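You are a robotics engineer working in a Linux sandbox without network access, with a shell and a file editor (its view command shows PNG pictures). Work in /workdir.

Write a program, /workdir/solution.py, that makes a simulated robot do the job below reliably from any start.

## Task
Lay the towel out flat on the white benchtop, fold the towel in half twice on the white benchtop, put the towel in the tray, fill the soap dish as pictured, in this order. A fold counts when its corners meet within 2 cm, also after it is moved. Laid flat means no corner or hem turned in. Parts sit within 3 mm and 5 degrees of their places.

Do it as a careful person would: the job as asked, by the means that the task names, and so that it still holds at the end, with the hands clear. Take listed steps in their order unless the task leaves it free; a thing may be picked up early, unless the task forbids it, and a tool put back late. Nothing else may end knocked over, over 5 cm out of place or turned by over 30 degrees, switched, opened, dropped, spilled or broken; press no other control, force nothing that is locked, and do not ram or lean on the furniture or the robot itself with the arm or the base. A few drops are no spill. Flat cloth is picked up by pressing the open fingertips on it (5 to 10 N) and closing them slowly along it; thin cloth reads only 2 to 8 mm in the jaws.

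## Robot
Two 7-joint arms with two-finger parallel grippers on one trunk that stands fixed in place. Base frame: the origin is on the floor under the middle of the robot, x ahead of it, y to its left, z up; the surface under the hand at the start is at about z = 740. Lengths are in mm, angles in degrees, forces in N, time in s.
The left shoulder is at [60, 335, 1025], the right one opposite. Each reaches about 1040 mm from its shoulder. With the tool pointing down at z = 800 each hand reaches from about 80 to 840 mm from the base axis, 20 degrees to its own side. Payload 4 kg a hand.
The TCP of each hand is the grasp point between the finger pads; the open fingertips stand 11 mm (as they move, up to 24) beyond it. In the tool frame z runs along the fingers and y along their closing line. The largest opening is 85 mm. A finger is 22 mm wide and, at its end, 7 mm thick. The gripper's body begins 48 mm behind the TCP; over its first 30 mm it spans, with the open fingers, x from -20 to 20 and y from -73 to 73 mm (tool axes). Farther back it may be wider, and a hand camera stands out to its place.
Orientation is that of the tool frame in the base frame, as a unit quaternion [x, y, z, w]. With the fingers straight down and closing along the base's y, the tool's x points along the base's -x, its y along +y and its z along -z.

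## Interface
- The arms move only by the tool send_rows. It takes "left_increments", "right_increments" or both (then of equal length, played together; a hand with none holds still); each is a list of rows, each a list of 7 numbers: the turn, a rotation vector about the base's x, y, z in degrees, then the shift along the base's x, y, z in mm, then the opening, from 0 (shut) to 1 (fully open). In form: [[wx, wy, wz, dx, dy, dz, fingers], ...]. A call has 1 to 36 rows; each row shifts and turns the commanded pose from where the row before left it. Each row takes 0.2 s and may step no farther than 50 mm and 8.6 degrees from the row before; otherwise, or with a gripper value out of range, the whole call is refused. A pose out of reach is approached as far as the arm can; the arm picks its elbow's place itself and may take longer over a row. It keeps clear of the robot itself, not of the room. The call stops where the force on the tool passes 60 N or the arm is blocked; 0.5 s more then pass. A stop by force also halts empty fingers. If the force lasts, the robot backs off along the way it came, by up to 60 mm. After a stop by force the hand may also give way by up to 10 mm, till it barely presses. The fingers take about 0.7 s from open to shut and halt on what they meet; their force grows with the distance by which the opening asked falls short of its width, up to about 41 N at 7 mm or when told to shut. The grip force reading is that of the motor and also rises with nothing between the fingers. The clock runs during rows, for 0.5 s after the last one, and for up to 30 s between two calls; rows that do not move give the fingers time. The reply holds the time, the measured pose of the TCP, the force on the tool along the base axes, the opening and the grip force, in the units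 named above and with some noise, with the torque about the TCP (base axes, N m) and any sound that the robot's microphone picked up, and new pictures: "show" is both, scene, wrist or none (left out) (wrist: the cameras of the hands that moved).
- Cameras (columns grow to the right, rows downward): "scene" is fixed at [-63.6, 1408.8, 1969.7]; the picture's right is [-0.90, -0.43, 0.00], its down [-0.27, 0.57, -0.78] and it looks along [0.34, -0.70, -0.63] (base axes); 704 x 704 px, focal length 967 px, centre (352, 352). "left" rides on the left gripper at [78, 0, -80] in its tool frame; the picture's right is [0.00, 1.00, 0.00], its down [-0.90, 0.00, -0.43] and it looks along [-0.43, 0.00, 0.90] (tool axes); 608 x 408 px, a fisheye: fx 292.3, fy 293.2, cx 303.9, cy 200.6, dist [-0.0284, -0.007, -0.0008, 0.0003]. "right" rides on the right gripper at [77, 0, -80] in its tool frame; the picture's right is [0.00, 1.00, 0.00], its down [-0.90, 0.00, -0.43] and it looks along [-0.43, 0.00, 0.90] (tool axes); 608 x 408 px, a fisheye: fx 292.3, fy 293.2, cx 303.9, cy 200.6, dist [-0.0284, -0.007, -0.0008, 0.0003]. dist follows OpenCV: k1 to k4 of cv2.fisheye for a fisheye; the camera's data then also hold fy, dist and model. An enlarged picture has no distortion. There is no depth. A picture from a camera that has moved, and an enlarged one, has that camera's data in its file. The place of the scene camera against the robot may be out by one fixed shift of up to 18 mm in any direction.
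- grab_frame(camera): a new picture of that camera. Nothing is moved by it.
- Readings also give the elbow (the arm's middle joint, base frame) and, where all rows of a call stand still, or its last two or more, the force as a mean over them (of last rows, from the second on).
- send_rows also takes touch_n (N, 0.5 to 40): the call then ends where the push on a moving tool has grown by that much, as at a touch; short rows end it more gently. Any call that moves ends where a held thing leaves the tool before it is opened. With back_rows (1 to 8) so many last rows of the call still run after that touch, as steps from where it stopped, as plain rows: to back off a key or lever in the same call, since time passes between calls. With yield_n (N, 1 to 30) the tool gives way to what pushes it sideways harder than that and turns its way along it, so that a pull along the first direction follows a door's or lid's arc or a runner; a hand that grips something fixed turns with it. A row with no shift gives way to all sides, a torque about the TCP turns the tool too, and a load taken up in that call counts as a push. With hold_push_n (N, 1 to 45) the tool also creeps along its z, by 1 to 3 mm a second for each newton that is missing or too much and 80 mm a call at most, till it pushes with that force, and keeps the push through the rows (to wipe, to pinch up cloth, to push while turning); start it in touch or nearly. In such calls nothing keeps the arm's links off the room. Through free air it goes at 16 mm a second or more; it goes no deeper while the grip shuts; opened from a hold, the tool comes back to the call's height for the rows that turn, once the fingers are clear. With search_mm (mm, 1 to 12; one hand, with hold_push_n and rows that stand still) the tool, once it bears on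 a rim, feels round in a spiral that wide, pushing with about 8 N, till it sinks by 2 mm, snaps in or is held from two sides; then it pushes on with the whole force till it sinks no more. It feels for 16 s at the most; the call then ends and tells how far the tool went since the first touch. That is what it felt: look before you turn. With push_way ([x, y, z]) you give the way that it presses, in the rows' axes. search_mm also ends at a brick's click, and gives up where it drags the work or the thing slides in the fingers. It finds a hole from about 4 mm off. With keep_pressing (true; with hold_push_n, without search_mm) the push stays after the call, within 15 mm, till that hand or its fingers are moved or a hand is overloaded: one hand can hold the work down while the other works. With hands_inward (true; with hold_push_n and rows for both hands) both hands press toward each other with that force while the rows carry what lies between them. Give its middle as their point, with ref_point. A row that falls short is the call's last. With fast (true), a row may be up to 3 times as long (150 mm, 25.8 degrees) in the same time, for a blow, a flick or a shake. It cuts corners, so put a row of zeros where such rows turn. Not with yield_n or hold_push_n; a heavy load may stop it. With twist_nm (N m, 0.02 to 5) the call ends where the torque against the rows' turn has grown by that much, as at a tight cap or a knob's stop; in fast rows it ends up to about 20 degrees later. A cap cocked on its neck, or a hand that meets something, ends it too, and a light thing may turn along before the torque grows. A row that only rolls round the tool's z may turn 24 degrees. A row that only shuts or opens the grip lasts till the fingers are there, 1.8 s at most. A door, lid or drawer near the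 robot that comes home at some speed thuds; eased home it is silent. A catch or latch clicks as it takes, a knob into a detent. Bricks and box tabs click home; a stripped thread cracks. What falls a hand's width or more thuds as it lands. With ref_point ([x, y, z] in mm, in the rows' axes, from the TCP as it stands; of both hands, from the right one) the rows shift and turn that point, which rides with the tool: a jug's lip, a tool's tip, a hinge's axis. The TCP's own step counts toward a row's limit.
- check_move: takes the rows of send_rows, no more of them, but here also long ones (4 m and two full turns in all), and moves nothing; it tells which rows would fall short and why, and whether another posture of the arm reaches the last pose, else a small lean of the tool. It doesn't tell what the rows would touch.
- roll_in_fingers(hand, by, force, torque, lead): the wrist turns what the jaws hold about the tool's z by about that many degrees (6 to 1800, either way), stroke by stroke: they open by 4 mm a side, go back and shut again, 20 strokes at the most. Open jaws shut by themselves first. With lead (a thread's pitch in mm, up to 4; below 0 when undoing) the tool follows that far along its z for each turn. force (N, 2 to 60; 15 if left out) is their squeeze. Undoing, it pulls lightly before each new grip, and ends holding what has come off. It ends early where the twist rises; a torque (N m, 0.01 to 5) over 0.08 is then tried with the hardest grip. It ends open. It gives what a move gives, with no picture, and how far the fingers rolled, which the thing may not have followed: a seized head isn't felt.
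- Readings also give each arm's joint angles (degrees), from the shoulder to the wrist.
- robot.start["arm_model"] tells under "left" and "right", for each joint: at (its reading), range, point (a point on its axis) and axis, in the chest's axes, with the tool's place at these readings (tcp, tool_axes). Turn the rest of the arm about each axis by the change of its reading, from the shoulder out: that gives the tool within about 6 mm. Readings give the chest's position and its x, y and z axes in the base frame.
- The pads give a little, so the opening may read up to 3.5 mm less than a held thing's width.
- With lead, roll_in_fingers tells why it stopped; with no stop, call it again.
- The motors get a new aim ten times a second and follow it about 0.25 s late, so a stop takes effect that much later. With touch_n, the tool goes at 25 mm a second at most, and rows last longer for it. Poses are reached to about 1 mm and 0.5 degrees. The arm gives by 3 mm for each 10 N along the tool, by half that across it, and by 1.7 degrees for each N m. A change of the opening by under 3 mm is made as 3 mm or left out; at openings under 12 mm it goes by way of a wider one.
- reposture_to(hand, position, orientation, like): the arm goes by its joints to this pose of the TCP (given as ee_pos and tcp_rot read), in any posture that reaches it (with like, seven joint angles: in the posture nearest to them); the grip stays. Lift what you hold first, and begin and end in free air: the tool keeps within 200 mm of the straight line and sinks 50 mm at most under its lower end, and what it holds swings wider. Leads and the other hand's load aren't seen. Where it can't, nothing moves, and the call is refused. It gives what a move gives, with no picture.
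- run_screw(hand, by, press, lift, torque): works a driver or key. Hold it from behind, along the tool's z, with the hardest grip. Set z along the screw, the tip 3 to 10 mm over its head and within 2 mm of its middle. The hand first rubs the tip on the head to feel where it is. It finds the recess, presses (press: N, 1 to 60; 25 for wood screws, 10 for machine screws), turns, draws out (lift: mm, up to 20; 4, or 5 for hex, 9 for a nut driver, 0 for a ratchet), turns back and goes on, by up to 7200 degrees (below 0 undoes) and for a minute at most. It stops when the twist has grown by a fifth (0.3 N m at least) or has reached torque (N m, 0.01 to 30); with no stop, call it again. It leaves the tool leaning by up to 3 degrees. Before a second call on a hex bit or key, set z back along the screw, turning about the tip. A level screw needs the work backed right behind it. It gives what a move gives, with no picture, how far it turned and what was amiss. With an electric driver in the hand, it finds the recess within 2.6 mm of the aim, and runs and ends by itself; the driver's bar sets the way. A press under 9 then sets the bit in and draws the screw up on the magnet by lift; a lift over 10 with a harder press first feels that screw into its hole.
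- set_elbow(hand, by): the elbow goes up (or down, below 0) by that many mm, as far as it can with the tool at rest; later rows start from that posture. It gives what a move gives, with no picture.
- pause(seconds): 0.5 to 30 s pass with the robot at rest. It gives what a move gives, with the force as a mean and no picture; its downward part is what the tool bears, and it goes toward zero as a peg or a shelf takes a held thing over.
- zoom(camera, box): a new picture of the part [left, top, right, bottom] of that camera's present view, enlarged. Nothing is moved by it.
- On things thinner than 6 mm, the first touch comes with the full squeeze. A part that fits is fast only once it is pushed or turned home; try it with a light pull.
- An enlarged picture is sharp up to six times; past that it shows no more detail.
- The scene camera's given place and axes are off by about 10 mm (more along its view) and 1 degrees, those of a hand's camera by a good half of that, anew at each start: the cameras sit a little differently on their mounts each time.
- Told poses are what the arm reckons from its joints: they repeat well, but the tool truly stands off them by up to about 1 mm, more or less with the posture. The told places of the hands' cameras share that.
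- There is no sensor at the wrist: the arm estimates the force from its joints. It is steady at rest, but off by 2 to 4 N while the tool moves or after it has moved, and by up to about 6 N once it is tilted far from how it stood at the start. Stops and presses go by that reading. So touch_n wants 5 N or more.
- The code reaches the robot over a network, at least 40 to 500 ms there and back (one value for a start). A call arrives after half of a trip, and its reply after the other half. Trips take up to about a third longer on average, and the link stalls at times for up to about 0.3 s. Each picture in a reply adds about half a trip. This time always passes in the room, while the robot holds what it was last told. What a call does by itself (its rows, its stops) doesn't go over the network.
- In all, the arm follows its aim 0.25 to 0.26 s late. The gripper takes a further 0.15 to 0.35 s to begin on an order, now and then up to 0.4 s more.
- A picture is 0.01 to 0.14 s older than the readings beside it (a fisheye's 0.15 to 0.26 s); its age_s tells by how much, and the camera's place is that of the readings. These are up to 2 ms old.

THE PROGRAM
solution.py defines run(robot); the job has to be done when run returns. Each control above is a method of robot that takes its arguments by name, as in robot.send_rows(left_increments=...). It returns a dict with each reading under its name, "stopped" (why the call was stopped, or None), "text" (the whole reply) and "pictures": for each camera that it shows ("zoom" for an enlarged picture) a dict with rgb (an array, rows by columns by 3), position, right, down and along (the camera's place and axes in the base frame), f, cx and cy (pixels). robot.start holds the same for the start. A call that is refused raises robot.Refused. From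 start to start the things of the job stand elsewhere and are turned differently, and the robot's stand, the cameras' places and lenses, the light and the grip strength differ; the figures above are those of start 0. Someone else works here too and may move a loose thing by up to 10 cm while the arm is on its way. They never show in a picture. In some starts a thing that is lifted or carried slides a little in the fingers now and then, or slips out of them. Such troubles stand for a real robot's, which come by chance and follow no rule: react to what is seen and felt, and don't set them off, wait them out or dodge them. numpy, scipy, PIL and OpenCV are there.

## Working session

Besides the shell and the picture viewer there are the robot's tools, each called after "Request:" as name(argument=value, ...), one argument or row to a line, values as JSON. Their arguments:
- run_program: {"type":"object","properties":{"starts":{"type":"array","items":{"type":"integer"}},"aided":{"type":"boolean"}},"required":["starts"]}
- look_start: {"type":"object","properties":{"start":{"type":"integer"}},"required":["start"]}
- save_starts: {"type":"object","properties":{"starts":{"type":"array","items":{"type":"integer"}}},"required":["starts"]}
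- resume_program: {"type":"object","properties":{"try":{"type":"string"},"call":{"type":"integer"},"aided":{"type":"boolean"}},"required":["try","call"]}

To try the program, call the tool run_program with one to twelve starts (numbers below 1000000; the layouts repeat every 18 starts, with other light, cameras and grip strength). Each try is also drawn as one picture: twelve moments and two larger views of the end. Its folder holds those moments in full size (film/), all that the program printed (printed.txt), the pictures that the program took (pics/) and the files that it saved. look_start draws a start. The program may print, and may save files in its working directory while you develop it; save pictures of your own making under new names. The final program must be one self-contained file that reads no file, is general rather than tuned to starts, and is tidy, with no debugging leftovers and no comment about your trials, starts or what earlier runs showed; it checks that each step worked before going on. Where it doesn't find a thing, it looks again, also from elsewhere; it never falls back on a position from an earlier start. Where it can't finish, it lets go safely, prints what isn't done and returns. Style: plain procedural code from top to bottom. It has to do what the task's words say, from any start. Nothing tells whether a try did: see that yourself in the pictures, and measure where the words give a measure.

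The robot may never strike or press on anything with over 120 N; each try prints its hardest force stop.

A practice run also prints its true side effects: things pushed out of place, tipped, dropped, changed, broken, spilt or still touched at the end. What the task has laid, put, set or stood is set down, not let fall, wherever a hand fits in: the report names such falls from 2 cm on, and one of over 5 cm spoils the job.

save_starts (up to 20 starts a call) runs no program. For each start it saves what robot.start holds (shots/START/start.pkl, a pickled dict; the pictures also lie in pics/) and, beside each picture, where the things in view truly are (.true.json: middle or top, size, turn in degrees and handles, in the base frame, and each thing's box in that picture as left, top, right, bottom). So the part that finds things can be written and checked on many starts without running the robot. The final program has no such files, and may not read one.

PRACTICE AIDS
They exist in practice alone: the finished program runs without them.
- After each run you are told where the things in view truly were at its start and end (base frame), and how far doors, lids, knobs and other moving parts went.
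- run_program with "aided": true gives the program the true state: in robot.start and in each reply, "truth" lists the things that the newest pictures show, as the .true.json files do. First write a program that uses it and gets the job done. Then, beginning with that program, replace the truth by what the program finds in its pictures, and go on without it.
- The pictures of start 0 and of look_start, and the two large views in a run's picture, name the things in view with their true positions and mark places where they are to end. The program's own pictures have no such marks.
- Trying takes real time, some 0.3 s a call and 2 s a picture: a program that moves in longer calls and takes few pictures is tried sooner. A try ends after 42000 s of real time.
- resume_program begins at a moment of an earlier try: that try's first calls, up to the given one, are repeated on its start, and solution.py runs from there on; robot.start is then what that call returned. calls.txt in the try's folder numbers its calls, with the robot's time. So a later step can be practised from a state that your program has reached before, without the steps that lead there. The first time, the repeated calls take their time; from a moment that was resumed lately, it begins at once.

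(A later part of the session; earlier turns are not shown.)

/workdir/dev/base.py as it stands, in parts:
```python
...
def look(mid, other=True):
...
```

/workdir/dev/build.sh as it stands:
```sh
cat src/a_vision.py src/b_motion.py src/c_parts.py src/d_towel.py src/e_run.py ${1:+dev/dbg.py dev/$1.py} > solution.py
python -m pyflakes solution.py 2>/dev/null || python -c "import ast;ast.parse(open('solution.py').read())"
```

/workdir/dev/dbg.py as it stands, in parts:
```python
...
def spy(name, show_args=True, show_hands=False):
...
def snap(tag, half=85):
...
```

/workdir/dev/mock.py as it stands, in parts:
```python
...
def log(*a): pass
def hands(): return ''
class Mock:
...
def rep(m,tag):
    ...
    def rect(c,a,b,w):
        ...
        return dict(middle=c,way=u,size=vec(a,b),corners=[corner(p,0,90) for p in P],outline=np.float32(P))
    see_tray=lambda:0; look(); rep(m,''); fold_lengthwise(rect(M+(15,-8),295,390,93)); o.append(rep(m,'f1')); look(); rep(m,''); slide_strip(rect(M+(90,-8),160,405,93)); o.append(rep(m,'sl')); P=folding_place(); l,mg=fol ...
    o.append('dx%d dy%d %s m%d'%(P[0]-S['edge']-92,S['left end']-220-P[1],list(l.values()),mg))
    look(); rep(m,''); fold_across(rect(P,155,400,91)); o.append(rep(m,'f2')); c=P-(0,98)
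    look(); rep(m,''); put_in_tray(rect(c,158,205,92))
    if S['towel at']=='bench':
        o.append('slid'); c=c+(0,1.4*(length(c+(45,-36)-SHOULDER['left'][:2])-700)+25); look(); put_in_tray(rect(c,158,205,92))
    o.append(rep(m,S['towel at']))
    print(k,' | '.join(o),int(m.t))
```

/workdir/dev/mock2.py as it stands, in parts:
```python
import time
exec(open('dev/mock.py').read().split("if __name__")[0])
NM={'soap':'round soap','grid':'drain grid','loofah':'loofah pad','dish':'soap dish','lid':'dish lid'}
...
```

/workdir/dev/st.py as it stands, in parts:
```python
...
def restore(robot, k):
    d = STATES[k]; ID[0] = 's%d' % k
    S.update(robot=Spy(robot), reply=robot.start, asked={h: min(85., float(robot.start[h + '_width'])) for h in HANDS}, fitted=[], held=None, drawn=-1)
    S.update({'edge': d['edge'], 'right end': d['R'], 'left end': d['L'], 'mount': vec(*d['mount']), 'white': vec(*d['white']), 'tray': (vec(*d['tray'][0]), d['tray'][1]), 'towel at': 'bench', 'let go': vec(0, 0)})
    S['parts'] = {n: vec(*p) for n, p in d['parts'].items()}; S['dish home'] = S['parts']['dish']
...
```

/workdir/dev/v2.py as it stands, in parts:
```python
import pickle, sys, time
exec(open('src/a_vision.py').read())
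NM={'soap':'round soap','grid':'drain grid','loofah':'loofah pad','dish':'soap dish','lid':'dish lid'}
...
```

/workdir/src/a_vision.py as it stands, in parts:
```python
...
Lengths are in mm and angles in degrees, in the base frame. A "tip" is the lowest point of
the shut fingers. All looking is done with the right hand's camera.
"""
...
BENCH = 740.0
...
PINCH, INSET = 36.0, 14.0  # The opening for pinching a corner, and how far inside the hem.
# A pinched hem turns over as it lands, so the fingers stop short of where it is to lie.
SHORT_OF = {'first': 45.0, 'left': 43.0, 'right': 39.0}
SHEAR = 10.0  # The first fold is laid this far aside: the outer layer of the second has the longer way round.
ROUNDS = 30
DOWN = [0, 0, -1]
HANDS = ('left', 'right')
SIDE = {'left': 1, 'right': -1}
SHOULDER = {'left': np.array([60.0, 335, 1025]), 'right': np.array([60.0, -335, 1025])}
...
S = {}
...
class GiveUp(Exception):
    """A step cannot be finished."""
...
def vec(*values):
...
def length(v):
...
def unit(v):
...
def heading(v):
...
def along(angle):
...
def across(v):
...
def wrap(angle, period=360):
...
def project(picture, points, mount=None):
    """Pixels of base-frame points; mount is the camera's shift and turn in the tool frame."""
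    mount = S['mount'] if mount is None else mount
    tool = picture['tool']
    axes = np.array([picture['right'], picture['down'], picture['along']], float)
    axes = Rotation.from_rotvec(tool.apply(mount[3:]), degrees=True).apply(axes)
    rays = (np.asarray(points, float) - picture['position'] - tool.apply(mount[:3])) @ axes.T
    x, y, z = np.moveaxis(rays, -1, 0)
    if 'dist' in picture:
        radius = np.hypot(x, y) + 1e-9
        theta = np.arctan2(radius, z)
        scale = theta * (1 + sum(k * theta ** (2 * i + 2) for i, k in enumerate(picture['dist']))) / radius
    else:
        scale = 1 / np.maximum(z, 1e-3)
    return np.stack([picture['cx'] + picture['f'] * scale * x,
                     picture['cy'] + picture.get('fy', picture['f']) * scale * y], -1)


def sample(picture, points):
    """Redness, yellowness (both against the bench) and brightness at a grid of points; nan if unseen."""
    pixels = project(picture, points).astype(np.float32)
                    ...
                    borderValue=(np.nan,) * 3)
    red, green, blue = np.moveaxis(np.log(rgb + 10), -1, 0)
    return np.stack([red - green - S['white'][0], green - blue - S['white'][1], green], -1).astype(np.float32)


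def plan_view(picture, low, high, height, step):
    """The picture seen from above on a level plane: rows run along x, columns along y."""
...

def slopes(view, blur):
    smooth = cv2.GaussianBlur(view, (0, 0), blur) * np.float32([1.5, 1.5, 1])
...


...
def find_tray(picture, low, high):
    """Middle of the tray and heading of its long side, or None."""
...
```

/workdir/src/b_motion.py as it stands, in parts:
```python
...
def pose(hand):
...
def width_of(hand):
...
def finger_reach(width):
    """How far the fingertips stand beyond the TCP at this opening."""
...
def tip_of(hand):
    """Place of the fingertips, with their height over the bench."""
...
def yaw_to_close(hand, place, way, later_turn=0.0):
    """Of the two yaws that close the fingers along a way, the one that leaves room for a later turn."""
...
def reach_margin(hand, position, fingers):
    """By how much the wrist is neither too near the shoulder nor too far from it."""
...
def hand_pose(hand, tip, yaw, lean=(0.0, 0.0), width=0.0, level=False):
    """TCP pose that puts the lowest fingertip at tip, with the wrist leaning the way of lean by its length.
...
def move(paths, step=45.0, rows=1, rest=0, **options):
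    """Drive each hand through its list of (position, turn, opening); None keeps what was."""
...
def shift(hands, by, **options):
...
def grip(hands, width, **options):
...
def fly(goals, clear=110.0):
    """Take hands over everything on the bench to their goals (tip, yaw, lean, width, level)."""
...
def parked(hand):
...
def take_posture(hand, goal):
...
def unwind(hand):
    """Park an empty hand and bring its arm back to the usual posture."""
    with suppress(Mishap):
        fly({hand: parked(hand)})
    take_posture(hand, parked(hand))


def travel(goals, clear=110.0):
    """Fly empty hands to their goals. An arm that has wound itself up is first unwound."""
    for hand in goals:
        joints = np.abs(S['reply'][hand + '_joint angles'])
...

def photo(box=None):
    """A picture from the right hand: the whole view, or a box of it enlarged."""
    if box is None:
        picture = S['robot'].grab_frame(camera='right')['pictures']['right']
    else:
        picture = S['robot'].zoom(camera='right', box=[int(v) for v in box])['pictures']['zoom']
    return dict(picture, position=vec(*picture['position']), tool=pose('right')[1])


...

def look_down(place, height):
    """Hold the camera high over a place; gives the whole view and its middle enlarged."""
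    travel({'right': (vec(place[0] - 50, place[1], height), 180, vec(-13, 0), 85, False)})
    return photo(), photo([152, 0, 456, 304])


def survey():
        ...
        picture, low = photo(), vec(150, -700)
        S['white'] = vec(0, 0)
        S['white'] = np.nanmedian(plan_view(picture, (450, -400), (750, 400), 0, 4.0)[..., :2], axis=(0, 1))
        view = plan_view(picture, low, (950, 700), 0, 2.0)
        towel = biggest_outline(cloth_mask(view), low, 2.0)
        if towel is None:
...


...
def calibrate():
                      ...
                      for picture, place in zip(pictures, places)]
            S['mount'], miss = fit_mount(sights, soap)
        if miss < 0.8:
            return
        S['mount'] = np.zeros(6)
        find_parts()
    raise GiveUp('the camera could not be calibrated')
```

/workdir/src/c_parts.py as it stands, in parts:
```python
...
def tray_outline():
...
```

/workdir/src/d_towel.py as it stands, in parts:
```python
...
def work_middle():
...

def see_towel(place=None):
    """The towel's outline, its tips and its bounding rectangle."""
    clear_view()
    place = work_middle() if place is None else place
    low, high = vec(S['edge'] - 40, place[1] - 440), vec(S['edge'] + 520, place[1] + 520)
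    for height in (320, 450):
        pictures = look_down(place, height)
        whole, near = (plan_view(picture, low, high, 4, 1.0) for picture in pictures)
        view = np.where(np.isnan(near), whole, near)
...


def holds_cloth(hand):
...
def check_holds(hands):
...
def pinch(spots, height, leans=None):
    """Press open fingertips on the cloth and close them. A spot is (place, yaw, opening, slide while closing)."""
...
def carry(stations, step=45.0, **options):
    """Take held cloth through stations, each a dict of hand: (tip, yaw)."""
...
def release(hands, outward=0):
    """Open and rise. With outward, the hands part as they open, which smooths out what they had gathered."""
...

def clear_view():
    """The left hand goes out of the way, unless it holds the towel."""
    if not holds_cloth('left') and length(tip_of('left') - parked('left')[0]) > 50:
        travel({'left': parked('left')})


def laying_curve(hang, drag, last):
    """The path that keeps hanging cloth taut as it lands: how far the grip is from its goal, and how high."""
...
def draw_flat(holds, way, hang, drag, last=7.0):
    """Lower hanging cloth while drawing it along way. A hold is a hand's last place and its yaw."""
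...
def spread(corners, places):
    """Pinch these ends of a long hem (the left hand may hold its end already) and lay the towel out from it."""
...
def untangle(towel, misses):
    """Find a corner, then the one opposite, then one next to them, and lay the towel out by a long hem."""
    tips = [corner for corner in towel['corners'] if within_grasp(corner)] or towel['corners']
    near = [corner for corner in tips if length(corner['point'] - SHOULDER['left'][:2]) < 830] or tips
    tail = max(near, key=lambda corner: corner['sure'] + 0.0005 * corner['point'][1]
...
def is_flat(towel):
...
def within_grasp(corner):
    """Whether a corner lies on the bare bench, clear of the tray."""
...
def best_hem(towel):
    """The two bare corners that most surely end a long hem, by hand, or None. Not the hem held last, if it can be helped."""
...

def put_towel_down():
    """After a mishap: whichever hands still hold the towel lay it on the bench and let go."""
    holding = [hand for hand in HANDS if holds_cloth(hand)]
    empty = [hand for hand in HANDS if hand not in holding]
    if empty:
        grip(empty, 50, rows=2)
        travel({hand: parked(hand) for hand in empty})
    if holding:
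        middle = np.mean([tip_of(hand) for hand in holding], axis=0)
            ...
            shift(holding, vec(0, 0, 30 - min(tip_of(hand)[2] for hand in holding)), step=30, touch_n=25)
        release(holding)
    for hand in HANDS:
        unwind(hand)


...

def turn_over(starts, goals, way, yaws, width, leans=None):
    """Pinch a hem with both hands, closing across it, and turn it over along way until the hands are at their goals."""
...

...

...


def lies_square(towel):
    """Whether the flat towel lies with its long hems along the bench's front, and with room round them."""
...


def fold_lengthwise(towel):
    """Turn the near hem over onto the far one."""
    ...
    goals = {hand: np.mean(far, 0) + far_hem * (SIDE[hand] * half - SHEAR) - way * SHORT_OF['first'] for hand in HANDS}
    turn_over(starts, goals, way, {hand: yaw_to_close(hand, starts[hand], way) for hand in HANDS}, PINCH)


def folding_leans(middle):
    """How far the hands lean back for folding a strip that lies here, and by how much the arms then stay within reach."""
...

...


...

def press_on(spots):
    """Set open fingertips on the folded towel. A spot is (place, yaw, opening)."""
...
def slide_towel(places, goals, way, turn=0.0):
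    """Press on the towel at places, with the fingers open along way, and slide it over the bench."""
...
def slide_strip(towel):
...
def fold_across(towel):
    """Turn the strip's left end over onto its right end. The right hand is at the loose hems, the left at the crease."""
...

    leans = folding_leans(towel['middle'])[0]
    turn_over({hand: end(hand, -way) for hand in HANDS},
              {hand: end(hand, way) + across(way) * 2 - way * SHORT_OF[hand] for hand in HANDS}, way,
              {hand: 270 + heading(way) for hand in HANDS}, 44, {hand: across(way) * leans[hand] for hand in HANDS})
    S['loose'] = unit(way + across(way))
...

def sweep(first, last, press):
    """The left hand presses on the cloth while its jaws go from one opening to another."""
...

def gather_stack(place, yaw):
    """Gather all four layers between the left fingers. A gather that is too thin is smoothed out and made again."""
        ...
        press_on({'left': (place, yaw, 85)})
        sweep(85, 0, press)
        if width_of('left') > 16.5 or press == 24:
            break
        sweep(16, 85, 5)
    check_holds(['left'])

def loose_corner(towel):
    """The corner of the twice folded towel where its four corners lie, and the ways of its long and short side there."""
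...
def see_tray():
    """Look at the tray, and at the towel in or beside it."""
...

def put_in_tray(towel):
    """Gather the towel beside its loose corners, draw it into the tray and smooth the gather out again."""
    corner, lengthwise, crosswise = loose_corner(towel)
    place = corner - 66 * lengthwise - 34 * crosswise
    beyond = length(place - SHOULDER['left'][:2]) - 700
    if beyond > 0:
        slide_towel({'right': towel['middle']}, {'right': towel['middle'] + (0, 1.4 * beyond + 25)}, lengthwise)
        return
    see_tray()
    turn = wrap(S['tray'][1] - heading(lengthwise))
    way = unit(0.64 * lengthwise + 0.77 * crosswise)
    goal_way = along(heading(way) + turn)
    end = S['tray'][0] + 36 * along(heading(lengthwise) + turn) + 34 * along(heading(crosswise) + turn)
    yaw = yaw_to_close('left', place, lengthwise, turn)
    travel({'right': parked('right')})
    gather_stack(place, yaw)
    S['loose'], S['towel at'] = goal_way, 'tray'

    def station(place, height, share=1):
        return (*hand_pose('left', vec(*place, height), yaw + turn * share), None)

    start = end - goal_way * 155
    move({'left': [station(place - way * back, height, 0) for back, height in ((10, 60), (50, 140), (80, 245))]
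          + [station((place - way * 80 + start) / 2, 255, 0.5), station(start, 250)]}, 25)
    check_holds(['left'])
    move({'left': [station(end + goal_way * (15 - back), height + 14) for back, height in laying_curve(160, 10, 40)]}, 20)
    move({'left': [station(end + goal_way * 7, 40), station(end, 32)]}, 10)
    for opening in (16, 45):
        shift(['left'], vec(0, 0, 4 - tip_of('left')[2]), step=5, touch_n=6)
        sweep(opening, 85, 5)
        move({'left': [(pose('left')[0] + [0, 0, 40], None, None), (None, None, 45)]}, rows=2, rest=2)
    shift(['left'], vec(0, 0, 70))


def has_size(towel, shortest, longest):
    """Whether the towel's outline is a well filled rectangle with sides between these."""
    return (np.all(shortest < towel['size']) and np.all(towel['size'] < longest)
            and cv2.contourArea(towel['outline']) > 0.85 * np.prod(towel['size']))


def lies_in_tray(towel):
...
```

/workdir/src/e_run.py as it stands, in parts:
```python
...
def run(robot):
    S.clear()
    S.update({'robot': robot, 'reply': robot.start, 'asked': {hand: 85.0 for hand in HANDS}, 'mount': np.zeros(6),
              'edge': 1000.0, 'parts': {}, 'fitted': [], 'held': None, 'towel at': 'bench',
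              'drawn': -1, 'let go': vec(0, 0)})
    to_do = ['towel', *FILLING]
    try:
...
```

```bash
cd /workdir && grep RESULT runs/034_start7/log.txt | cut -c1-200; for k in 6 9 3 1 7 8; do grep -A3 '> fold_across' runs/037_start$k/log.txt | grep pinch | cut -c1-330; grep -B3 '> fold_across' runs/037_start$k/log.txt | grep VIEW | cut -c1-190; done
```

```text
 278.5 #7 RESULT 3 42 3 8 outer w 6.5 5.9 z 5.7 T1 (15.0,2.36,-3.6) T2 (19.0,-3.6,32.4)
 290.9 #16 RESULT 3 42 0 13 outer w 8.9 7.6 z 6.8 T1 (14.4,3.1,-5.9) T2 (19.4,2.06,4.1)
 303.6 #25 RESULT -3 42 5 8 outer w 9.2 7.6 z 5.7 T1 (13.8,2.58,0.97) T2 (12.8,7.6,21.0)
 316.5 #34 RESULT 3 54 3 12 outer w 11.1 10.0 z 6.1 T1 (15.5,9.3,-11.1) T2 (19.5,5.3,1.88)
 329.3 #43 RESULT 16 42 0 13 outer w 7.3 6.8 z 6.9 T1 (17.5,6.1,-17.2) T2 (20.5,12.1,-4.2)
 341.8 #52 RESULT 16 56 0 12 outer w 8.4 8.1 z 7.8 T1 (18.7,6.3,-19.3) T2 (14.7,15.3,-9.3)
 354.0 #61 RESULT -3 42 5 8 inner w 10.8 10.0 z 6.4 T1 (13.6,5.1,-3.0) T2 (10.6,6.1,18.0)
 368.0 #70 RESULT 3 42 3 12 both w 8.4 8.1 z 7.7 T1 (11.4,7.5,-20.3) T2 (8.4,13.5,-11.3)
 382.6 #79 RESULT 3 42 6 12 outer w 7.3 7.3 z 7.4 T1 (14.9,10.0,-16.5) T2 (11.9,3.0,-1.47)
 443.8 #163 pinch ({left:((416,118),180,44,(-0.00,-18.0)) right:((515,115),180,44,(-0.00,-18.0))},20,{left:(-28.0,0.00) right:(6.0,3.0)}) -> None L(419,102,8.6) w8.4 F(1,3,11) R(515,102,5.6) w5.7 F(0,3,12)
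 835.4 #295 pinch ({left:((412,121),180,44,(0.10,-18.0)) right:((520,114),180,44,(0.10,-18.0))},20,{left:(-28.0,-0.15) right:(6.0,3.0)}) -> None L(414,105,7.9) w8.4 F(1,4,13) R(521,102,5.7) w5.7 F(0,5,11)
 407.6 #150 VIEW 7 size (154,410) gap 0.95 true ((668,104,743),(677,-292,743),(672,-291,756),(671,87.0,754)) 0.52 (((526,110),0.64),((530,-301),0.62),((678,-298),0.76),((671,103),0.28))
 429.9 #158 VIEW 8 size (158,410) gap 0.94 true ((538,141,743),(538,-256,743),(532,-255,756),(539,124,754)) 0.51 (((390,151),0.24),((389,-261),0.76),((539,141),0.63))
 796.3 #282 VIEW 19 size (159,412) gap 0.92 true ((689,-293,744),(695,92.0,744),(705,85.0,749),(687,-301,748)) 0.51 (((560,109),0.63),((691,-307),0.60),((708,89.4),0.63),((545,-305),0.70))
 820.9 #290 VIEW 20 size (157,411) gap 0.93 true ((545,-246,744),(532,141,744),(542,134,749),(542,-254,748)) 0.51 (((389,152),0.51),((398,-261),0.82),((544,-259),0.58),((542,140),0.61))
 416.8 #171 pinch ({left:((415,182),180,44,(-0.15,-18.0)) right:((519,179),180,44,(-0.15,-18.0))},20,{left:(-23.0,0.19) right:(3.0,2.98)}) -> None L(418,165,8.5) w7.1 F(1,0,10) R(519,166,5.6) w4.8 F(-1,0,12)
 912.4 #337 pinch ({left:((430,174),180,44,(-0.16,-18.0)) right:((520,181),180,44,(-0.16,-18.0))},20,{left:(-23.0,0.20) right:(3.0,2.97)}) -> None L(431,155,12.2) w5.3 F(0,0,3) R(521,167,5.3) w5.6 F(0,1,11)
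 382.1 #158 VIEW 5 size (154,409) gap 0.95 true ((720,226,750),(692,-165,747),(692,-153,743),(715,228,743)) 0.52 (((577,248),0.65),((723,226),0.83),((694,-171),0.70),((544,-160),0.80))
 404.4 #166 VIEW 6 size (154,406) gap 0.96 true ((541,202,750),(540,-191,747),(539,-179,743),(536,205,743)) 0.52 (((390,210),0.70),((539,-198),0.70),((542,202),0.72),((392,-195),0.72))
 878.2 #322 VIEW 20 size (155,406) gap 0.93 true ((692,-159,743),(715,228,745),(715,213,750),(691,-170,752)) 0.50 (((577,238),0.84),((694,-175),0.56),((546,-165),0.79),((715,228),0.45))
 899.1 #330 VIEW 21 size (150,405) gap 0.94 true ((541,-180,743),(543,206,745),(544,191,749),(540,-191,752)) 0.49 (((540,-198),0.51),((395,-195),0.81),((543,206),0.41))
 591.5 #228 pinch ({left:((410,52.9),180,44,(-0.14,-18.0)) right:((515,49.1),180,44,(-0.14,-18.0))},20,{left:(-28.0,0.21) right:(6.0,2.95)}) -> None L(413,37.1,8.2) w9.9 F(-4,4,12) R(516,34.9,5.1) w7.1 F(0,3,11)
 558.2 #215 VIEW 14 size (161,411) gap 0.94 true ((663,48.0,743),(676,-347,743),(662,-347,760),(656,29.0,757)) 0.53 (((526,-363),0.52),((513,50.7),0.35),((661,51.7),0.41))
 578.9 #223 VIEW 15 size (164,412) gap 0.94 true ((542,75.0,743),(536,-320,743),(522,-320,760),(532,56.0,756)) 0.53 (((383,-331),0.60),((390,83.2),0.46),((536,-322),0.13))
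 285.9 #109 pinch ({left:((458,49.9),181,44,(0.20,-18.0)) right:((562,49.1),181,44,(0.20,-18.0))},20,{left:(-37.0,-0.42) right:(-3.0,2.97)}) -> None L(460,31.7,10.4) w11.2 F(-3,1,12) R(564,36.0,4.2) w12.8 F(0,1,11)
 248.2 #96 VIEW 4 size (156,411) gap 0.93 true ((741,27.0,743),(741,-367,743),(738,-374,749),(748,13.0,754)) 0.51 (((603,36.0),0.75),((743,-375),0.72),((595,-373),0.72))
 271.1 #104 VIEW 5 size (152,411) gap 0.94 true ((579,74.0,743),(591,-320,743),(588,-328,749),(586,60.0,754)) 0.51 (((435,80.7),0.50),((444,-329),0.79),((591,-329),0.74),((579,74.0),0.15))
 294.3 #118 pinch ({left:((415,182),180,44,(0.15,-18.0)) right:((519,177),180,44,(0.15,-18.0))},20,{left:(-23.0,-0.19) right:(2.98,3.0)}) -> None L(417,166,8.0) w8.4 F(0,5,12) R(519,165,4.5) w11.6 F(0,6,10)
 261.0 #105 VIEW 4 size (157,413) gap 0.91 true ((690,182,743),(699,-204,744),(693,-213,745),(694,176,749)) 0.50 (((548,193),0.75),((554,-215),0.72),((696,182),0.74),((699,-218),0.33))
 282.4 #113 VIEW 5 size (151,412) gap 0.94 true ((538,202,743),(544,-186,744),(538,-195,745),(542,195,749)) 0.51 (((390,212),0.45),((396,-194),0.77),((542,201),0.71),((540,-200),0.28))
 393.8 #156 pinch ({left:((413,151),180,44,(0.10,-18.0)) right:((516,151),180,44,(0.10,-18.0))},20,{left:(-28.0,-0.15) right:(6.0,3.0)}) -> None L(414,133,8.8) w8.5 F(-2,1,11) R(516,138,6.5) w7.2 F(0,3,11)
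 359.4 #143 VIEW 8 size (152,409) gap 0.95 true ((671,132,743),(681,-265,743),(683,-265,750),(678,114,747)) 0.51 (((531,136),0.58),((535,-270),0.78),((687,-267),0.83),((671,135),0.17))
 380.6 #151 VIEW 9 size (155,409) gap 0.94 true ((534,176,743),(535,-222,743),(536,-222,751),(541,158,748)) 0.51 (((387,183),0.26),((537,-224),0.79),((389,-224),0.78),((535,179),0.32))
```

```bash
cd /workdir && cp -r src dev/src_037 && python - <<'E'
import re
def sub(f,a,b,n=1):
    s=open(f).read(); assert s.count(a)>=1,(f,a); assert n==0 or s.count(a)==n,(f,a,s.count(a)); open(f,'w').write(s.replace(a,b))
A,B,D,R='src/a_vision.py','src/b_motion.py','src/d_towel.py','src/e_run.py'
sub(A,"the shut fingers. All looking is done with the right hand's camera.","the shut fingers. The right hand's camera does the measuring; the left one checks the tray.")
sub(A,"SHORT_OF = {'first': 45.0,","SHORT_OF = {'first': 43.0,")
sub(A,"SHEAR = 10.0","SHEAR = 12.0")
sub(A,"mount = S['mount'] if mount is None else mount","mount = S['mount'][picture['hand']] if mount is None else mount")
sub(A,"""    return np.stack([red - green - S['white'][0], green - blue - S['white'][1], green], -1).astype(np.float32)""",
"""    white = S['white'][picture['hand']]
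    return np.stack([red - green - white[0], green - blue - white[1], green], -1).astype(np.float32)""")
sub(A,"""def slopes(view, blur):""",'''def learn_white(picture, low, high):
    """Take the colour of the bench, which fills most of this box, as white for the picture's camera."""
    S['white'][picture['hand']] += np.nanmedian(plan_view(picture, low, high, 0, 4.0)[..., :2], axis=(0, 1))


def slopes(view, blur):''')
sub(B,'''def photo(box=None):
    """A picture from the right hand: the whole view, or a box of it enlarged."""
    if box is None:
        picture = S['robot'].grab_frame(camera='right')['pictures']['right']
    else:
        picture = S['robot'].zoom(camera='right', box=[int(v) for v in box])['pictures']['zoom']
    return dict(picture, position=vec(*picture['position']), tool=pose('right')[1])''','''def photo(box=None, hand='right'):
    """A picture from a hand's camera: the whole view, or a box of it enlarged."""
    if box is None:
        picture = S['robot'].grab_frame(camera=hand)['pictures'][hand]
    else:
        picture = S['robot'].zoom(camera=hand, box=[int(v) for v in box])['pictures']['zoom']
    return dict(picture, position=vec(*picture['position']), tool=pose(hand)[1], hand=hand)''')
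sub(B,'''def look_down(place, height):
    """Hold the camera high over a place; gives the whole view and its middle enlarged."""
    travel({'right': (vec(place[0] - 50, place[1], height), 180, vec(-13, 0), 85, False)})
    return photo(), photo([152, 0, 456, 304])''','''def look_down(place, height, hand='right'):
    """Hold a camera high over a place; gives the whole view and its middle enlarged."""
    travel({hand: (vec(place[0] - 50, place[1], height), 180, vec(-13, 0), 85, False)})
    return photo(None, hand), photo([152, 0, 456, 304], hand)''')
sub(B,'''        S['white'] = vec(0, 0)
        S['white'] = np.nanmedian(plan_view(picture, (450, -400), (750, 400), 0, 4.0)[..., :2], axis=(0, 1))
''','''        learn_white(picture, (450, -400), (750, 400))
''')
sub(B,"S['mount'], miss = fit_mount","S['mount']['right'], miss = fit_mount")
sub(B,"        S['mount'] = np.zeros(6)\n","        S['mount']['right'] = np.zeros(6)\n")
sub(B,'''    with suppress(Mishap):
        fly({hand: parked(hand)})
    take_posture(hand, parked(hand))
''','''    try:
        fly({hand: parked(hand)})
    except Mishap:
        shift([hand], vec(0, 100 * SIDE[hand], max(0, 120 - tip_of(hand)[2])), touch_n=25)
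    if tip_of(hand)[2] > 100:
        take_posture(hand, parked(hand))
''')
sub(R,"""    S.update({'robot': robot, 'reply': robot.start, 'asked': {hand: 85.0 for hand in HANDS}, 'mount': np.zeros(6),
              'edge': 1000.0, 'parts': {}, 'fitted': [], 'held': None, 'towel at': 'bench',
              'drawn': -1, 'let go': vec(0, 0)})""","""    S.update({'robot': robot, 'reply': robot.start, 'asked': {hand: 85.0 for hand in HANDS},
              'mount': {hand: np.zeros(6) for hand in HANDS}, 'white': {hand: np.zeros(2) for hand in HANDS},
              'edge': 1000.0, 'parts': {}, 'fitted': [], 'held': None, 'towel at': 'bench',
              'drawn': -1, 'let go': vec(0, 0)})""")
sub(D,'''def see_towel(place=None):
    """The towel's outline, its tips and its bounding rectangle."""
    clear_view()
    place = work_middle() if place is None else place
    low, high = vec(S['edge'] - 40, place[1] - 440), vec(S['edge'] + 520, place[1] + 520)
    for height in (320, 450):
        pictures = look_down(place, height)
''','''def see_towel(place=None, hand='right'):
    """The towel's outline, its tips and its bounding rectangle."""
    clear_view(hand)
    place = work_middle() if place is None else place
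    low, high = vec(S['edge'] - 40, place[1] - 440), vec(S['edge'] + 520, place[1] + 520)
    for height in (320, 450):
        pictures = look_down(place, height, hand)
        if hand == 'left':
            learn_white(pictures[0], (S['edge'] + 20, S['left end'] - 300), (S['edge'] + 320, S['left end']))
''')
sub(D,'''def clear_view():
    """The left hand goes out of the way, unless it holds the towel."""
    if not holds_cloth('left') and length(tip_of('left') - parked('left')[0]) > 50:
        travel({'left': parked('left')})
''','''def clear_view(looking):
    """The hand that is not looking goes out of the way, unless it holds the towel."""
    for hand in HANDS:
        if hand != looking and not holds_cloth(hand) and length(tip_of(hand) - parked(hand)[0]) > 50:
            travel({hand: parked(hand)})
''')
sub(D,"""    tips = [corner for corner in towel['corners'] if within_grasp(corner)] or towel['corners']
""","""    tips = [corner for corner in towel['corners'] if within_grasp(corner)]
""")
sub(D,'''def put_towel_down():
    """After a mishap: whichever hands still hold the towel lay it on the bench and let go."""
    holding = [hand for hand in HANDS if holds_cloth(hand)]
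    empty = [hand for hand in HANDS if hand not in holding]
    if empty:
        grip(empty, 50, rows=2)
        travel({hand: parked(hand) for hand in empty})
''','''def fetch_towel(towel):
    """Lift the towel by its middle, well away from the tray's walls, and lay it down in the working place."""
    def room(point):
        inside, wall = (cv2.pointPolygonTest(line, tuple(point), True) for line in (towel['outline'], tray_outline()))
        return min(inside, abs(wall) - 25, point[0] - S['edge'] - 20)

    place = max((towel['middle'] + (dx, dy) for dx in range(-150, 151, 10) for dy in range(-150, 151, 10)), key=room)
    travel({'right': parked('right')})
    pinch({'left': (place, 180, 60, vec(0, 0))}, 65)
    carry([{'left': (vec(*spot, height), 180)} for spot, height in ((place, 240), (work_middle() + (0, 100), 400))], 30)
    draw_flat({'left': (work_middle() - (0, 80), 180)}, vec(0, -1), 300, 0, last=25)
    release(['left'])


def put_towel_down():
    """After a mishap: whichever hands still hold the towel lay it on the bench and let go."""
    holding = [hand for hand in ('right', 'left') if holds_cloth(hand)]
    for hand in ('right', 'left'):
        if hand not in holding:
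            grip([hand], 50, rows=2)
            unwind(hand)
''')
sub(D,'''        release(holding)
    for hand in HANDS:
        unwind(hand)
''','''        with suppress(Mishap):
            release(holding)
    for hand in holding:
        unwind(hand)
''')
s=open(D).read()
i,j=s.index('def turn_over('),s.index('def lies_square(')
s=s[:i]+'''def turn_over(starts, goals, way, yaws, depth, leans=None):
    """Pinch a hem so deep with both hands, and turn it over along way until the hands are at their goals.

    With leans the hem is a double one: the right hand's hind finger then scoops both layers from the bench.
    """
    scoop = {hand: 7 * (leans is not None and hand == 'right') for hand in HANDS}
    widths = {hand: depth - 4 + scoop[hand] for hand in HANDS}
    pinch({hand: (starts[hand] + way * (depth - width / 2), yaws[hand], width, way * (width / 2 - 4))
           for hand, width in widths.items()}, 20, leans and {hand: leans[hand] - way * scoop[hand] for hand in HANDS})
    starts = {hand: tip_of(hand)[:2] for hand in HANDS}
    top = 0.45 * length(goals['left'] - starts['left']) + 10

    def station(hand, share, height):
        lean = leans[hand] + way * LEAD * share if leans else -way * LEAD * share
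        place = starts[hand] + (goals[hand] - starts[hand]) * share
        return (*hand_pose(hand, vec(*place, height), yaws[hand], lean), None)

    for arc, step in ((((0.04, 40), (0.25, 0.8 * top), (0.5, top)), 25), (((0.75, 0.7 * top), (0.95, 38), (1, 18)), 20)):
        move({hand: [station(hand, *point) for point in arc] for hand in HANDS}, step)
        check_holds(HANDS)
    # The hind fingers stay where they are, so that the hem can only unroll forward.
    move({hand: [(pose(hand)[0] + vec(*way * (depth + 4 - width_of(hand)) / 2, 3), None, depth + 4)] for hand in HANDS},
         rows=6, rest=1)
    shift(HANDS, vec(*way * 6, 50), step=12)
    move({hand: [(pose(hand)[0] + vec(*way * -50, 30) + (0, 60 * SIDE[hand], 0), None, None)] for hand in HANDS})


'''+s[j:]
i,j=s.index('def folding_leans('),s.index('def press_on(')
s=s[:i]+'''def folding_room(middle, leans):
    """By how much both arms, leaning so, reach a strip that lies here, and the left wrist clears the right shoulder."""
    margins = []
    for hand in HANDS:
        for y, lead in ((175, 0), (-190, LEAD)):
            fingers = Rotation.from_rotvec([lead, leans[hand], 0], degrees=True).apply(DOWN)
            position = vec(*(middle + (-53 * SIDE[hand], y)), BENCH + 10) - 25 * fingers
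            margins.append(reach_margin(hand, position, fingers))
            if hand == 'left':
                margins.append(length((position - 310 * fingers - SHOULDER['right'])[:2]) - 215)
    return min(margins)


def folding_leans(middle):
    """How far each wrist leans away from the robot for the second fold. They lean apart to make room for each other."""
    choices = [{'right': far, 'left': far - apart} for apart in (34, 26) for far in (6, 10, 3, 0, -3, 14, 18)]
    return max(choices, key=lambda leans: min(folding_room(middle, leans), 12))


def folding_place():
    """Where the strip is to lie: near the front edge and the tray, as far as both arms have room there."""
    def merit(place):
        leans = folding_leans(place)
        return min(folding_room(place, leans), 12) - abs(leans['right'] - 6) / 4 - abs(leans['left'] + 28) / 4

    return max((vec(S['edge'] + 92 + dx, S['left end'] - 220 - dy) for dy in range(0, 100, 10) for dx in range(0, 79, 13)),
               key=merit)


'''+s[j:]
s=s.replace("for hand in HANDS}, PINCH)","for hand in HANDS}, 40)").replace("leans = folding_leans(towel['middle'])[0]","leans = folding_leans(towel['middle'])").replace("for hand in HANDS}, 44, {hand","for hand in HANDS}, 48, {hand")
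i,j=s.index('def sweep('),s.index('def gather_stack(')
s=s[:i]+'''def sweep(last, press, slide=(0, 0)):
    """The left hand presses on the cloth and slides while its jaws go to this opening."""
    here, first = pose('left')[0], width_of('left')
    path = [(here + vec(*np.multiply(slide, share), finger_reach(width) - finger_reach(first)), None, width)
            for share, width in np.linspace((0, first), (1, last), 15)[1:]]
    if move({'left': path}, rest=2, hold_push_n=press, push_way=DOWN):
        grip(['left'], last, rows=3, rest=2)


'''+s[j:]
s=s.replace("first, last, press","last, press").replace("sweep(85, 0, press)","sweep(0, press)").replace("        sweep(16, 85, 5)\n","        sweep(85, 5)\n")
s=s.replace("here, first = pose('left')[0], width_of('left')","here, first = pose('left')[0], min(width_of('left'), 85)")
i=s.index('def put_in_tray(')
s=s[:i]+'''def put_in_tray(towel):
    """Gather the towel beside its loose corners, draw it into the tray and stroke the gather flat again."""
    corner, lengthwise, crosswise = loose_corner(towel)
    place = corner - 66 * lengthwise - 34 * crosswise
    see_tray()
    turn = wrap(S['tray'][1] - heading(lengthwise))
    u, v = along(heading(lengthwise) + turn), along(heading(crosswise) + turn)
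    end = S['tray'][0] + 68 * u + 32 * v
    # The gather fans the towel out, and it ends turned toward its loose side.
    turn -= 6 * np.sign(across(u) @ v)
    way = unit(0.5 * lengthwise + 0.87 * crosswise)
    goal_way, outward = along(heading(way) + turn), along(heading(lengthwise) + turn)
    yaw = yaw_to_close('left', place, lengthwise, turn)
    travel({'right': parked('right')})
    gather_stack(place, yaw)
    S['loose'], S['towel at'] = unit(u + v), 'tray'

    def station(place, height, share=1):
        return (*hand_pose('left', vec(*place, height), yaw + turn * share), None)

    start = end - goal_way * 150
    move({'left': [station(place - way * back, height, 0) for back, height in ((10, 60), (50, 140), (80, 245))]
          + [station((place - way * 80 + start) / 2, 255, 0.5), station(start, 250)]}, 25)
    check_holds(['left'])
    # The hand overshoots and comes down backward, so that the hems ahead of it are not turned under.
    move({'left': [station(end + outward * 22 + goal_way * (8 - back), height + 14)
                   for back, height in laying_curve(160, 0, 46)]}, 20)
    move({'left': [station(end + outward * 14 + goal_way * 5, 42), station(end, 28)]}, 10)
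    check_holds(['left'])
    shift(['left'], vec(0, 0, 4 - tip_of('left')[2]), step=5, touch_n=6)
    sweep(85, 5, -outward * (85 - width_of('left')) / 2)
    shift(['left'], vec(0, 0, 100), step=20)


def has_size(towel, shortest, longest):
    """Whether the towel's outline is a well filled rectangle with sides between these."""
    return (np.all(shortest < towel['size']) and np.all(towel['size'] < longest)
            and cv2.contourArea(towel['outline']) > 0.8 * np.prod(towel['size']))


def is_strip(towel):
    return has_size(towel, (144, 385), (174, 420))


def is_stack(towel):
    return has_size(towel, (140, 170), (195, 226))


def lies_folded_in_tray():
    towel = see_towel(S['tray'][0] + 60 * S['loose'], 'left')
    middle, bearing = find_tray(S['picture'], S['tray'][0] - 300, S['tray'][0] + 300) or S['tray']
    reach = np.abs((towel['outline'] - middle) @ np.c_[along(bearing), across(along(bearing))]).max(0)
    return np.all(reach < (138, 113)) and is_stack(towel)


def put_towel_away():
    """Look at the towel and do the step that it is ready for. A step that went wrong leads back to laying it flat."""
    folds, misses = 0, 0
    for _ in range(ROUNDS):
        try:
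            if misses:
                put_towel_down()
            towel = see_tray() if S['towel at'] == 'tray' else see_towel()
            S['towel at'] = 'bench'
            if not any(within_grasp(corner) for corner in towel['corners']):
                folds = 0
                fetch_towel(towel)
            elif folds == 2 and is_stack(towel):
                corner = loose_corner(towel)[0]
                beyond = length(corner - SHOULDER['left'][:2]) - 770
                if beyond > 0:
                    slide_towel({'right': towel['middle']}, {'right': towel['middle'] + (0, 1.4 * beyond + 25)},
                                towel['way'])
                else:
                    put_in_tray(see_towel(corner))
                    if lies_folded_in_tray():
                        return
                    folds = 0
            elif folds >= 1 and is_strip(towel):
                if abs(towel['way'][0]) > 0.15 or length(towel['middle'] - folding_place()) > 25:
                    slide_strip(towel)
                else:
                    folds = 2
                    fold_across(towel)
            elif is_flat(towel) and lies_square(towel):
                folds = 1
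                fold_lengthwise(towel)
            else:
                folds = 0
                hem = best_hem(towel)
                if hem:
                    spread(hem, {hand: corner['point'] for hand, corner in hem.items()})
                else:
                    untangle(towel, misses)
            misses = 0
        except Mishap:
            misses += 1
    raise GiveUp('the towel is not folded and in the tray')
'''
open(D,'w').write(s)
sub(A,"ROUNDS = 30\n","LEAD = 8.0  # How far the wrists lean, along a fold or against it, by its end.\nROUNDS = 30\n")
sub('dev/st.py',"'mount': vec(*d['mount']), 'white': vec(*d['white'])","'mount': {'right': vec(*d['mount']), 'left': np.zeros(6)}, 'white': {'right': vec(*d['white']), 'left': np.zeros(2)}")
sub('dev/mock.py',"clear_view()","clear_view('right')")
sub('dev/mock.py',"l,mg=folding_leans(P)","l=folding_leans(P); mg=folding_room(P,l)")
sub('dev/mock.py','''    look(); rep(m,''); put_in_tray(rect(c,158,205,92))
    if S['towel at']=='bench':
        o.append('slid'); c=c+(0,1.4*(length(c+(45,-36)-SHOULDER['left'][:2])-700)+25); look(); put_in_tray(rect(c,158,205,92))
    o.append(rep(m,S['towel at']))''','''    b=length(c+(79,-102)-SHOULDER['left'][:2])-770
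    if b>0: c=c+(0,1.4*b+25); o.append('slid%d'%(1.4*b+25))
    look(); look_down=lambda p,h,hand: travel({hand:(vec(p[0]-50,p[1],h),180,vec(-13,0),85,False)}); look_down(c+(79,-102),320,'right'); rep(m,''); put_in_tray(rect(c,158,205,92))
    o.append(rep(m,S['towel at'])); look_down(S['tray'][0]+60*S['loose'],320,'left'); o.append(rep(m,'lk')+' u%.1f'%S['loose'][0])''')
E
time python dev/mock.py
```

```text
0 f1 r630 n354 l13 x330 | sl r603 n280 l13 x330 | dx26 dy30 [6, -28] m13 | f2 r715 n122 l29 x279 | slid34 | tray r712 n480 l13 x330 | lk r655 n999 l20 x561 u0.4 133
1 f1 r719 n354 l13 x330 | sl r682 n280 l13 x330 | dx0 dy0 [-3, -37] m-10 | f2 r727 n122 l38 x259 | slid137 | tray r698 n515 l13 x330 | lk r640 n881 l13 x572 u0.8 134
2 f1 r622 n354 l13 x330 | sl r588 n280 l13 x330 | dx78 dy0 [6, -28] m6 | f2 r714 n123 l29 x281 | slid92 | tray r683 n483 l13 x330 | lk r538 n918 l13 x437 u0.4 132
3 f1 r674 n354 l13 x330 | sl r640 n280 l13 x330 | dx13 dy0 [6, -28] m-8 | f2 r729 n123 l29 x266 | slid102 | tray r712 n470 l13 x330 | lk r658 n885 l20 x566 u0.6 134
4 f1 r547 n354 l13 x323 | sl r524 n280 l13 x323 | dx78 dy0 [6, -20] m12 | f2 r704 n120 l22 x273 | tray r668 n440 l13 x330 | lk r561 n939 l20 x470 u0.8 132
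5 f1 r533 n344 l13 x273 | sl r524 n280 l13 x273 | dx78 dy0 [18, -8] m9 | f2 r712 n120 l20 x273 | tray r683 n371 l13 x330 | lk r458 n884 l13 x343 u0.9 133
6 f1 r643 n354 l13 x330 | sl r603 n280 l13 x330 | dx26 dy0 [6, -28] m13 | f2 r712 n122 l29 x279 | slid38 | tray r691 n481 l13 x330 | lk r618 n956 l13 x554 u1.0 132
7 f1 r623 n354 l13 x330 | sl r625 n280 l13 x330 | dx26 dy90 [6, -28] m13 | f2 r713 n122 l29 x279 | slid36 | tray r715 n480 l13 x330 | lk r684 n999 l20 x588 u0.6 134
8 f1 r630 n354 l13 x330 | sl r603 n280 l13 x330 | dx26 dy30 [6, -28] m14 | f2 r715 n122 l29 x279 | slid34 | tray r691 n480 l13 x330 | lk r618 n973 l13 x553 u0.8 134
9 f1 r631 n354 l13 x330 | sl r640 n280 l13 x330 | dx0 dy70 [3, -23] m12 | f2 r711 n119 l24 x279 | tray r692 n485 l13 x330 | lk r647 n999 l16 x565 u1.0 132
10 f1 r582 n354 l13 x330 | sl r563 n280 l13 x330 | dx78 dy40 [6, -28] m15 | f2 r713 n122 l29 x281 | slid40 | tray r686 n480 l13 x330 | lk r541 n953 l13 x459 u0.7 132
11 f1 r579 n354 l13 x330 | sl r567 n280 l13 x330 | dx78 dy40 [6, -28] m12 | f2 r714 n122 l29 x281 | slid31 | tray r686 n479 l13 x330 | lk r560 n999 l13 x487 u0.5 132
12 f1 r636 n354 l13 x330 | sl r605 n280 l13 x330 | dx52 dy0 [6, -28] m-13 | f2 r734 n123 l29 x255 | slid101 | tray r685 n458 l13 x330 | lk r615 n866 l20 x522 u0.9 133
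13 f1 r637 n354 l13 x330 | sl r605 n280 l13 x330 | dx52 dy0 [6, -28] m-13 | f2 r735 n123 l29 x255 | slid102 | tray r685 n458 l13 x330 | lk r548 n864 l13 x477 u1.0 131
14 f1 r562 n354 l13 x323 | sl r529 n280 l13 x323 | dx52 dy0 [14, -12] m23 | f2 r693 n120 l16 x292 | tray r683 n403 l13 x330 | lk r551 n905 l20 x461 u0.7 132
15 f1 r603 n354 l13 x330 | sl r604 n280 l13 x330 | dx26 dy80 [6, -20] m16 | f2 r710 n119 l22 x271 | tray r648 n473 l13 x330 | lk r548 n999 l13 x422 u0.5 133
16 f1 r524 n354 l13 x273 | sl r524 n280 l13 x273 | dx78 dy0 [14, -12] m13 | f2 r710 n119 l16 x268 | tray r622 n445 l13 x330 | lk r463 n997 l13 x340 u0.4 130
17 f1 r633 n354 l13 x330 | sl r601 n280 l13 x330 | dx78 dy0 [3, -31] m-9 | f2 r730 n122 l32 x266 | slid117 | tray r682 n485 l13 x330 | lk r553 n857 l13 x482 u0.8 132
real	0m8.871s
user	0m6.277s
sys	0m0.309s
```

```bash
cd /workdir && python - <<'E'
def sub(f,a,b,n=1):
    s=open(f).read(); assert s.count(a)==n,(f,a,s.count(a)); open(f,'w').write(s.replace(a,b))
D='src/d_towel.py'
sub(D,"lean = leans[hand] + way * LEAD * share if leans else -way * LEAD * share","lean = leans[hand] + way * LEAD[hand] * share if leans else way * LEAD['first'] * share")
sub(D,"(-190, LEAD)","(-190, LEAD[hand])")
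sub('src/a_vision.py',"LEAD = 8.0  # How far the wrists lean, along a fold or against it, by its end.","LEAD = {'first': -8.0, 'left': 0.0, 'right': 8.0}  # How far a wrist leans the way of a fold by its end.")
E
python dev/mock.py | cut -d'|' -f1,3,4,5,6
cat > dev/x5b.py <<'E'
for n in ['sweep', 'turn_over']: spy(n, False, True)
_sw = sweep
def sweep(a, p, *s):
    if s: snap('landed', 70)
    _sw(a, p, *s)
    if s: snap('opened', 70)
def run(robot):
    restore(robot, 7)
    try:
        t = see_towel(); fold_across(t)
        t = see_towel(); put_in_tray(see_towel(loose_corner(t)[0]))
        log('in tray', lies_folded_in_tray(), S['tray'], S['white']); snap('end', 70)
    except Exception as e:
        log(traceback.format_exc(), hands(), S['reply']['left_joint angles'], S['reply']['right_joint angles']); print(repr(e))
E
cat dev/st.py dev/x5b.py > dev/x5.py; sh dev/build.sh x5
```

```text
0 f1 r630 n354 l13 x330 | dx0 dy10 [6, -28] m13 | f2 r711 n122 l28 x253 | tray r712 n456 l13 x330 | lk r655 n999 l20 x561 u0.4 133
1 f1 r719 n354 l13 x330 | dx0 dy0 [6, -28] m19 | f2 r702 n123 l28 x303 | slid137 | tray r698 n515 l13 x330 
2 f1 r622 n354 l13 x330 | dx78 dy0 [6, -28] m13 | f2 r692 n123 l28 x281 | slid92 | tray r683 n483 l13 x330 
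3 f1 r674 n354 l13 x330 | dx39 dy0 [6, -28] m21 | f2 r695 n123 l28 x292 | slid124 | tray r712 n501 l13 x330 
4 f1 r547 n354 l13 x323 | dx78 dy0 [6, -20] m29 | f2 r704 n120 l20 x273 | tray r668 n440 l13 x330 | lk r561 n939 l20 x470 u0.8 132
5 f1 r533 n344 l13 x273 | dx65 dy0 [18, -8] m13 | f2 r665 n120 l20 x273 | tray r681 n370 l13 x330 | lk r458 n884 l13 x343 u0.9 133
6 f1 r643 n354 l13 x330 | dx13 dy0 [6, -28] m14 | f2 r714 n123 l28 x266 | slid26 | tray r691 n464 l13 x330 
7 f1 r623 n354 l13 x330 | dx0 dy60 [6, -28] m12 | f2 r711 n122 l28 x253 | tray r715 n464 l13 x330 | lk r684 n999 l20 x588 u0.6 133
8 f1 r630 n354 l13 x330 | dx0 dy10 [6, -28] m13 | f2 r711 n122 l28 x253 | tray r684 n457 l13 x330 | lk r618 n973 l13 x553 u0.8 133
9 f1 r631 n354 l13 x330 | dx0 dy70 [3, -23] m12 | f2 r711 n119 l23 x279 | tray r692 n485 l13 x330 | lk r647 n999 l16 x565 u1.0 132
10 f1 r582 n354 l13 x330 | dx52 dy10 [6, -28] m15 | f2 r711 n122 l28 x255 | tray r681 n462 l13 x330 | lk r541 n953 l13 x459 u0.7 131
11 f1 r579 n354 l13 x330 | dx52 dy20 [6, -28] m16 | f2 r710 n122 l28 x255 | tray r682 n461 l13 x330 | lk r560 n999 l13 x487 u0.5 131
12 f1 r636 n354 l13 x330 | dx65 dy0 [10, -24] m18 | f2 r703 n123 l24 x289 | slid111 | tray r686 n473 l13 x330 
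13 f1 r637 n354 l13 x330 | dx65 dy0 [10, -24] m18 | f2 r704 n123 l24 x289 | slid113 | tray r686 n473 l13 x330 
14 f1 r562 n354 l13 x323 | dx78 dy0 [14, -20] m15 | f2 r711 n123 l20 x273 | tray r694 n409 l13 x330 | lk r551 n905 l20 x461 u0.7 132
15 f1 r603 n354 l13 x330 | dx26 dy80 [6, -20] m16 | f2 r710 n119 l20 x271 | tray r648 n473 l13 x330 | lk r548 n999 l13 x422 u0.5 133
16 f1 r524 n354 l13 x273 | dx65 dy0 [14, -12] m14 | f2 r707 n120 l16 x255 | tray r619 n444 l13 x330 | lk r463 n997 l13 x340 u0.4 130
17 f1 r633 n354 l13 x330 | dx65 dy0 [10, -24] m18 | f2 r697 n123 l24 x289 | slid106 | tray r686 n473 l13 x330 
```

Request:
resume_program(
  try="032_start7",
  call=128,
  aided=true,
)

```text
start 7: the program ran to its end; ended at 350 s after 40 calls; force stops 0; side effects: none; picture: runs/038_start7/film.png
truly, at the start (base frame, mm): towel middle [538.0, 117.0, 762.0], its own corners [[626.0, 158.0, 743.0], [564.0, 17.0, 743.0], [577.0, 29.0, 763.0], [507.0, 236.0, 743.0]], 28% lying open; white benchtop top [750.0, 60.0, 740.0], turned -90.0 degrees; wash tray top [700.0, 394.0, 746.0], turned -80.0 degrees; soap dish middle [433.0, -331.0, 765.0], turned -60.0 degrees; drain grid middle [525.0, -172.0, 746.0], turned 33.0 degrees; loofah pad middle [432.0, -90.0, 745.0], turned -179.0 degrees; round soap middle [586.0, -292.0, 748.0], turned -96.0 degrees; dish lid middle [808.0, -345.0, 754.0], turned 30.0 degrees; turmeric carton middle [500.0, -615.0, 749.0], turned -82.0 degrees; peel carton middle [600.0, -610.0, 749.0], turned -100.0 degrees; rosewater carton middle [690.0, -615.0, 749.0], turned -86.0 degrees
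truly, at the end (base frame, mm): towel middle [753.0, 409.0, 765.0], its own corners [[805.0, 483.0, 768.0], [797.0, 486.0, 749.0], [808.0, 489.0, 753.0], [815.0, 486.0, 756.0]], 20% lying open; white benchtop top [750.0, 60.0, 740.0], turned -90.0 degrees; wash tray top [700.0, 394.0, 746.0], turned -80.0 degrees; soap dish middle [433.0, -331.0, 765.0], turned -60.0 degrees; drain grid middle [684.0, -420.0, 746.0], turned 33.0 degrees; loofah pad middle [539.0, -340.0, 745.0], turned -179.0 degrees; round soap middle [586.0, -420.0, 748.0], turned -97.0 degrees; dish lid middle [808.0, -345.0, 754.0], turned 30.0 degrees; tray middle [700.0, 394.0, 754.0], turned -80.0 degrees; turmeric carton middle [500.0, -615.0, 749.0], turned -82.0 degrees; gift box left front ear middle [490.0, -745.0, 741.0], turned to -0.0 degrees (shut 90.0, open 0.0); peel carton middle [600.0, -610.0, 749.0], turned -100.0 degrees
truly, parts that move: gift box left front ear turns from 90 (shut) to 0 (open) degrees: -0 at the start, -0 to -0 on the way, -0 at the end; gift box left side turns from 90 (shut) to 0 (open) degrees: -0 at the start, -0 to -0 on the way, -0 at the end; gift box left back ear turns from 90 (shut) to 0 (open) degrees: 0 at the start, 0 to 0 on the way, 0 at the end; gift box left lid wing turns from 90 (shut) to 0 (open) degrees: 0 at the start, 0 to 0 on the way, 0 at the end; gift box back wall turns from 90 (shut) to 0 (open) degrees: -0 at the start, -0 to -0 on the way, -0 at the end
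```

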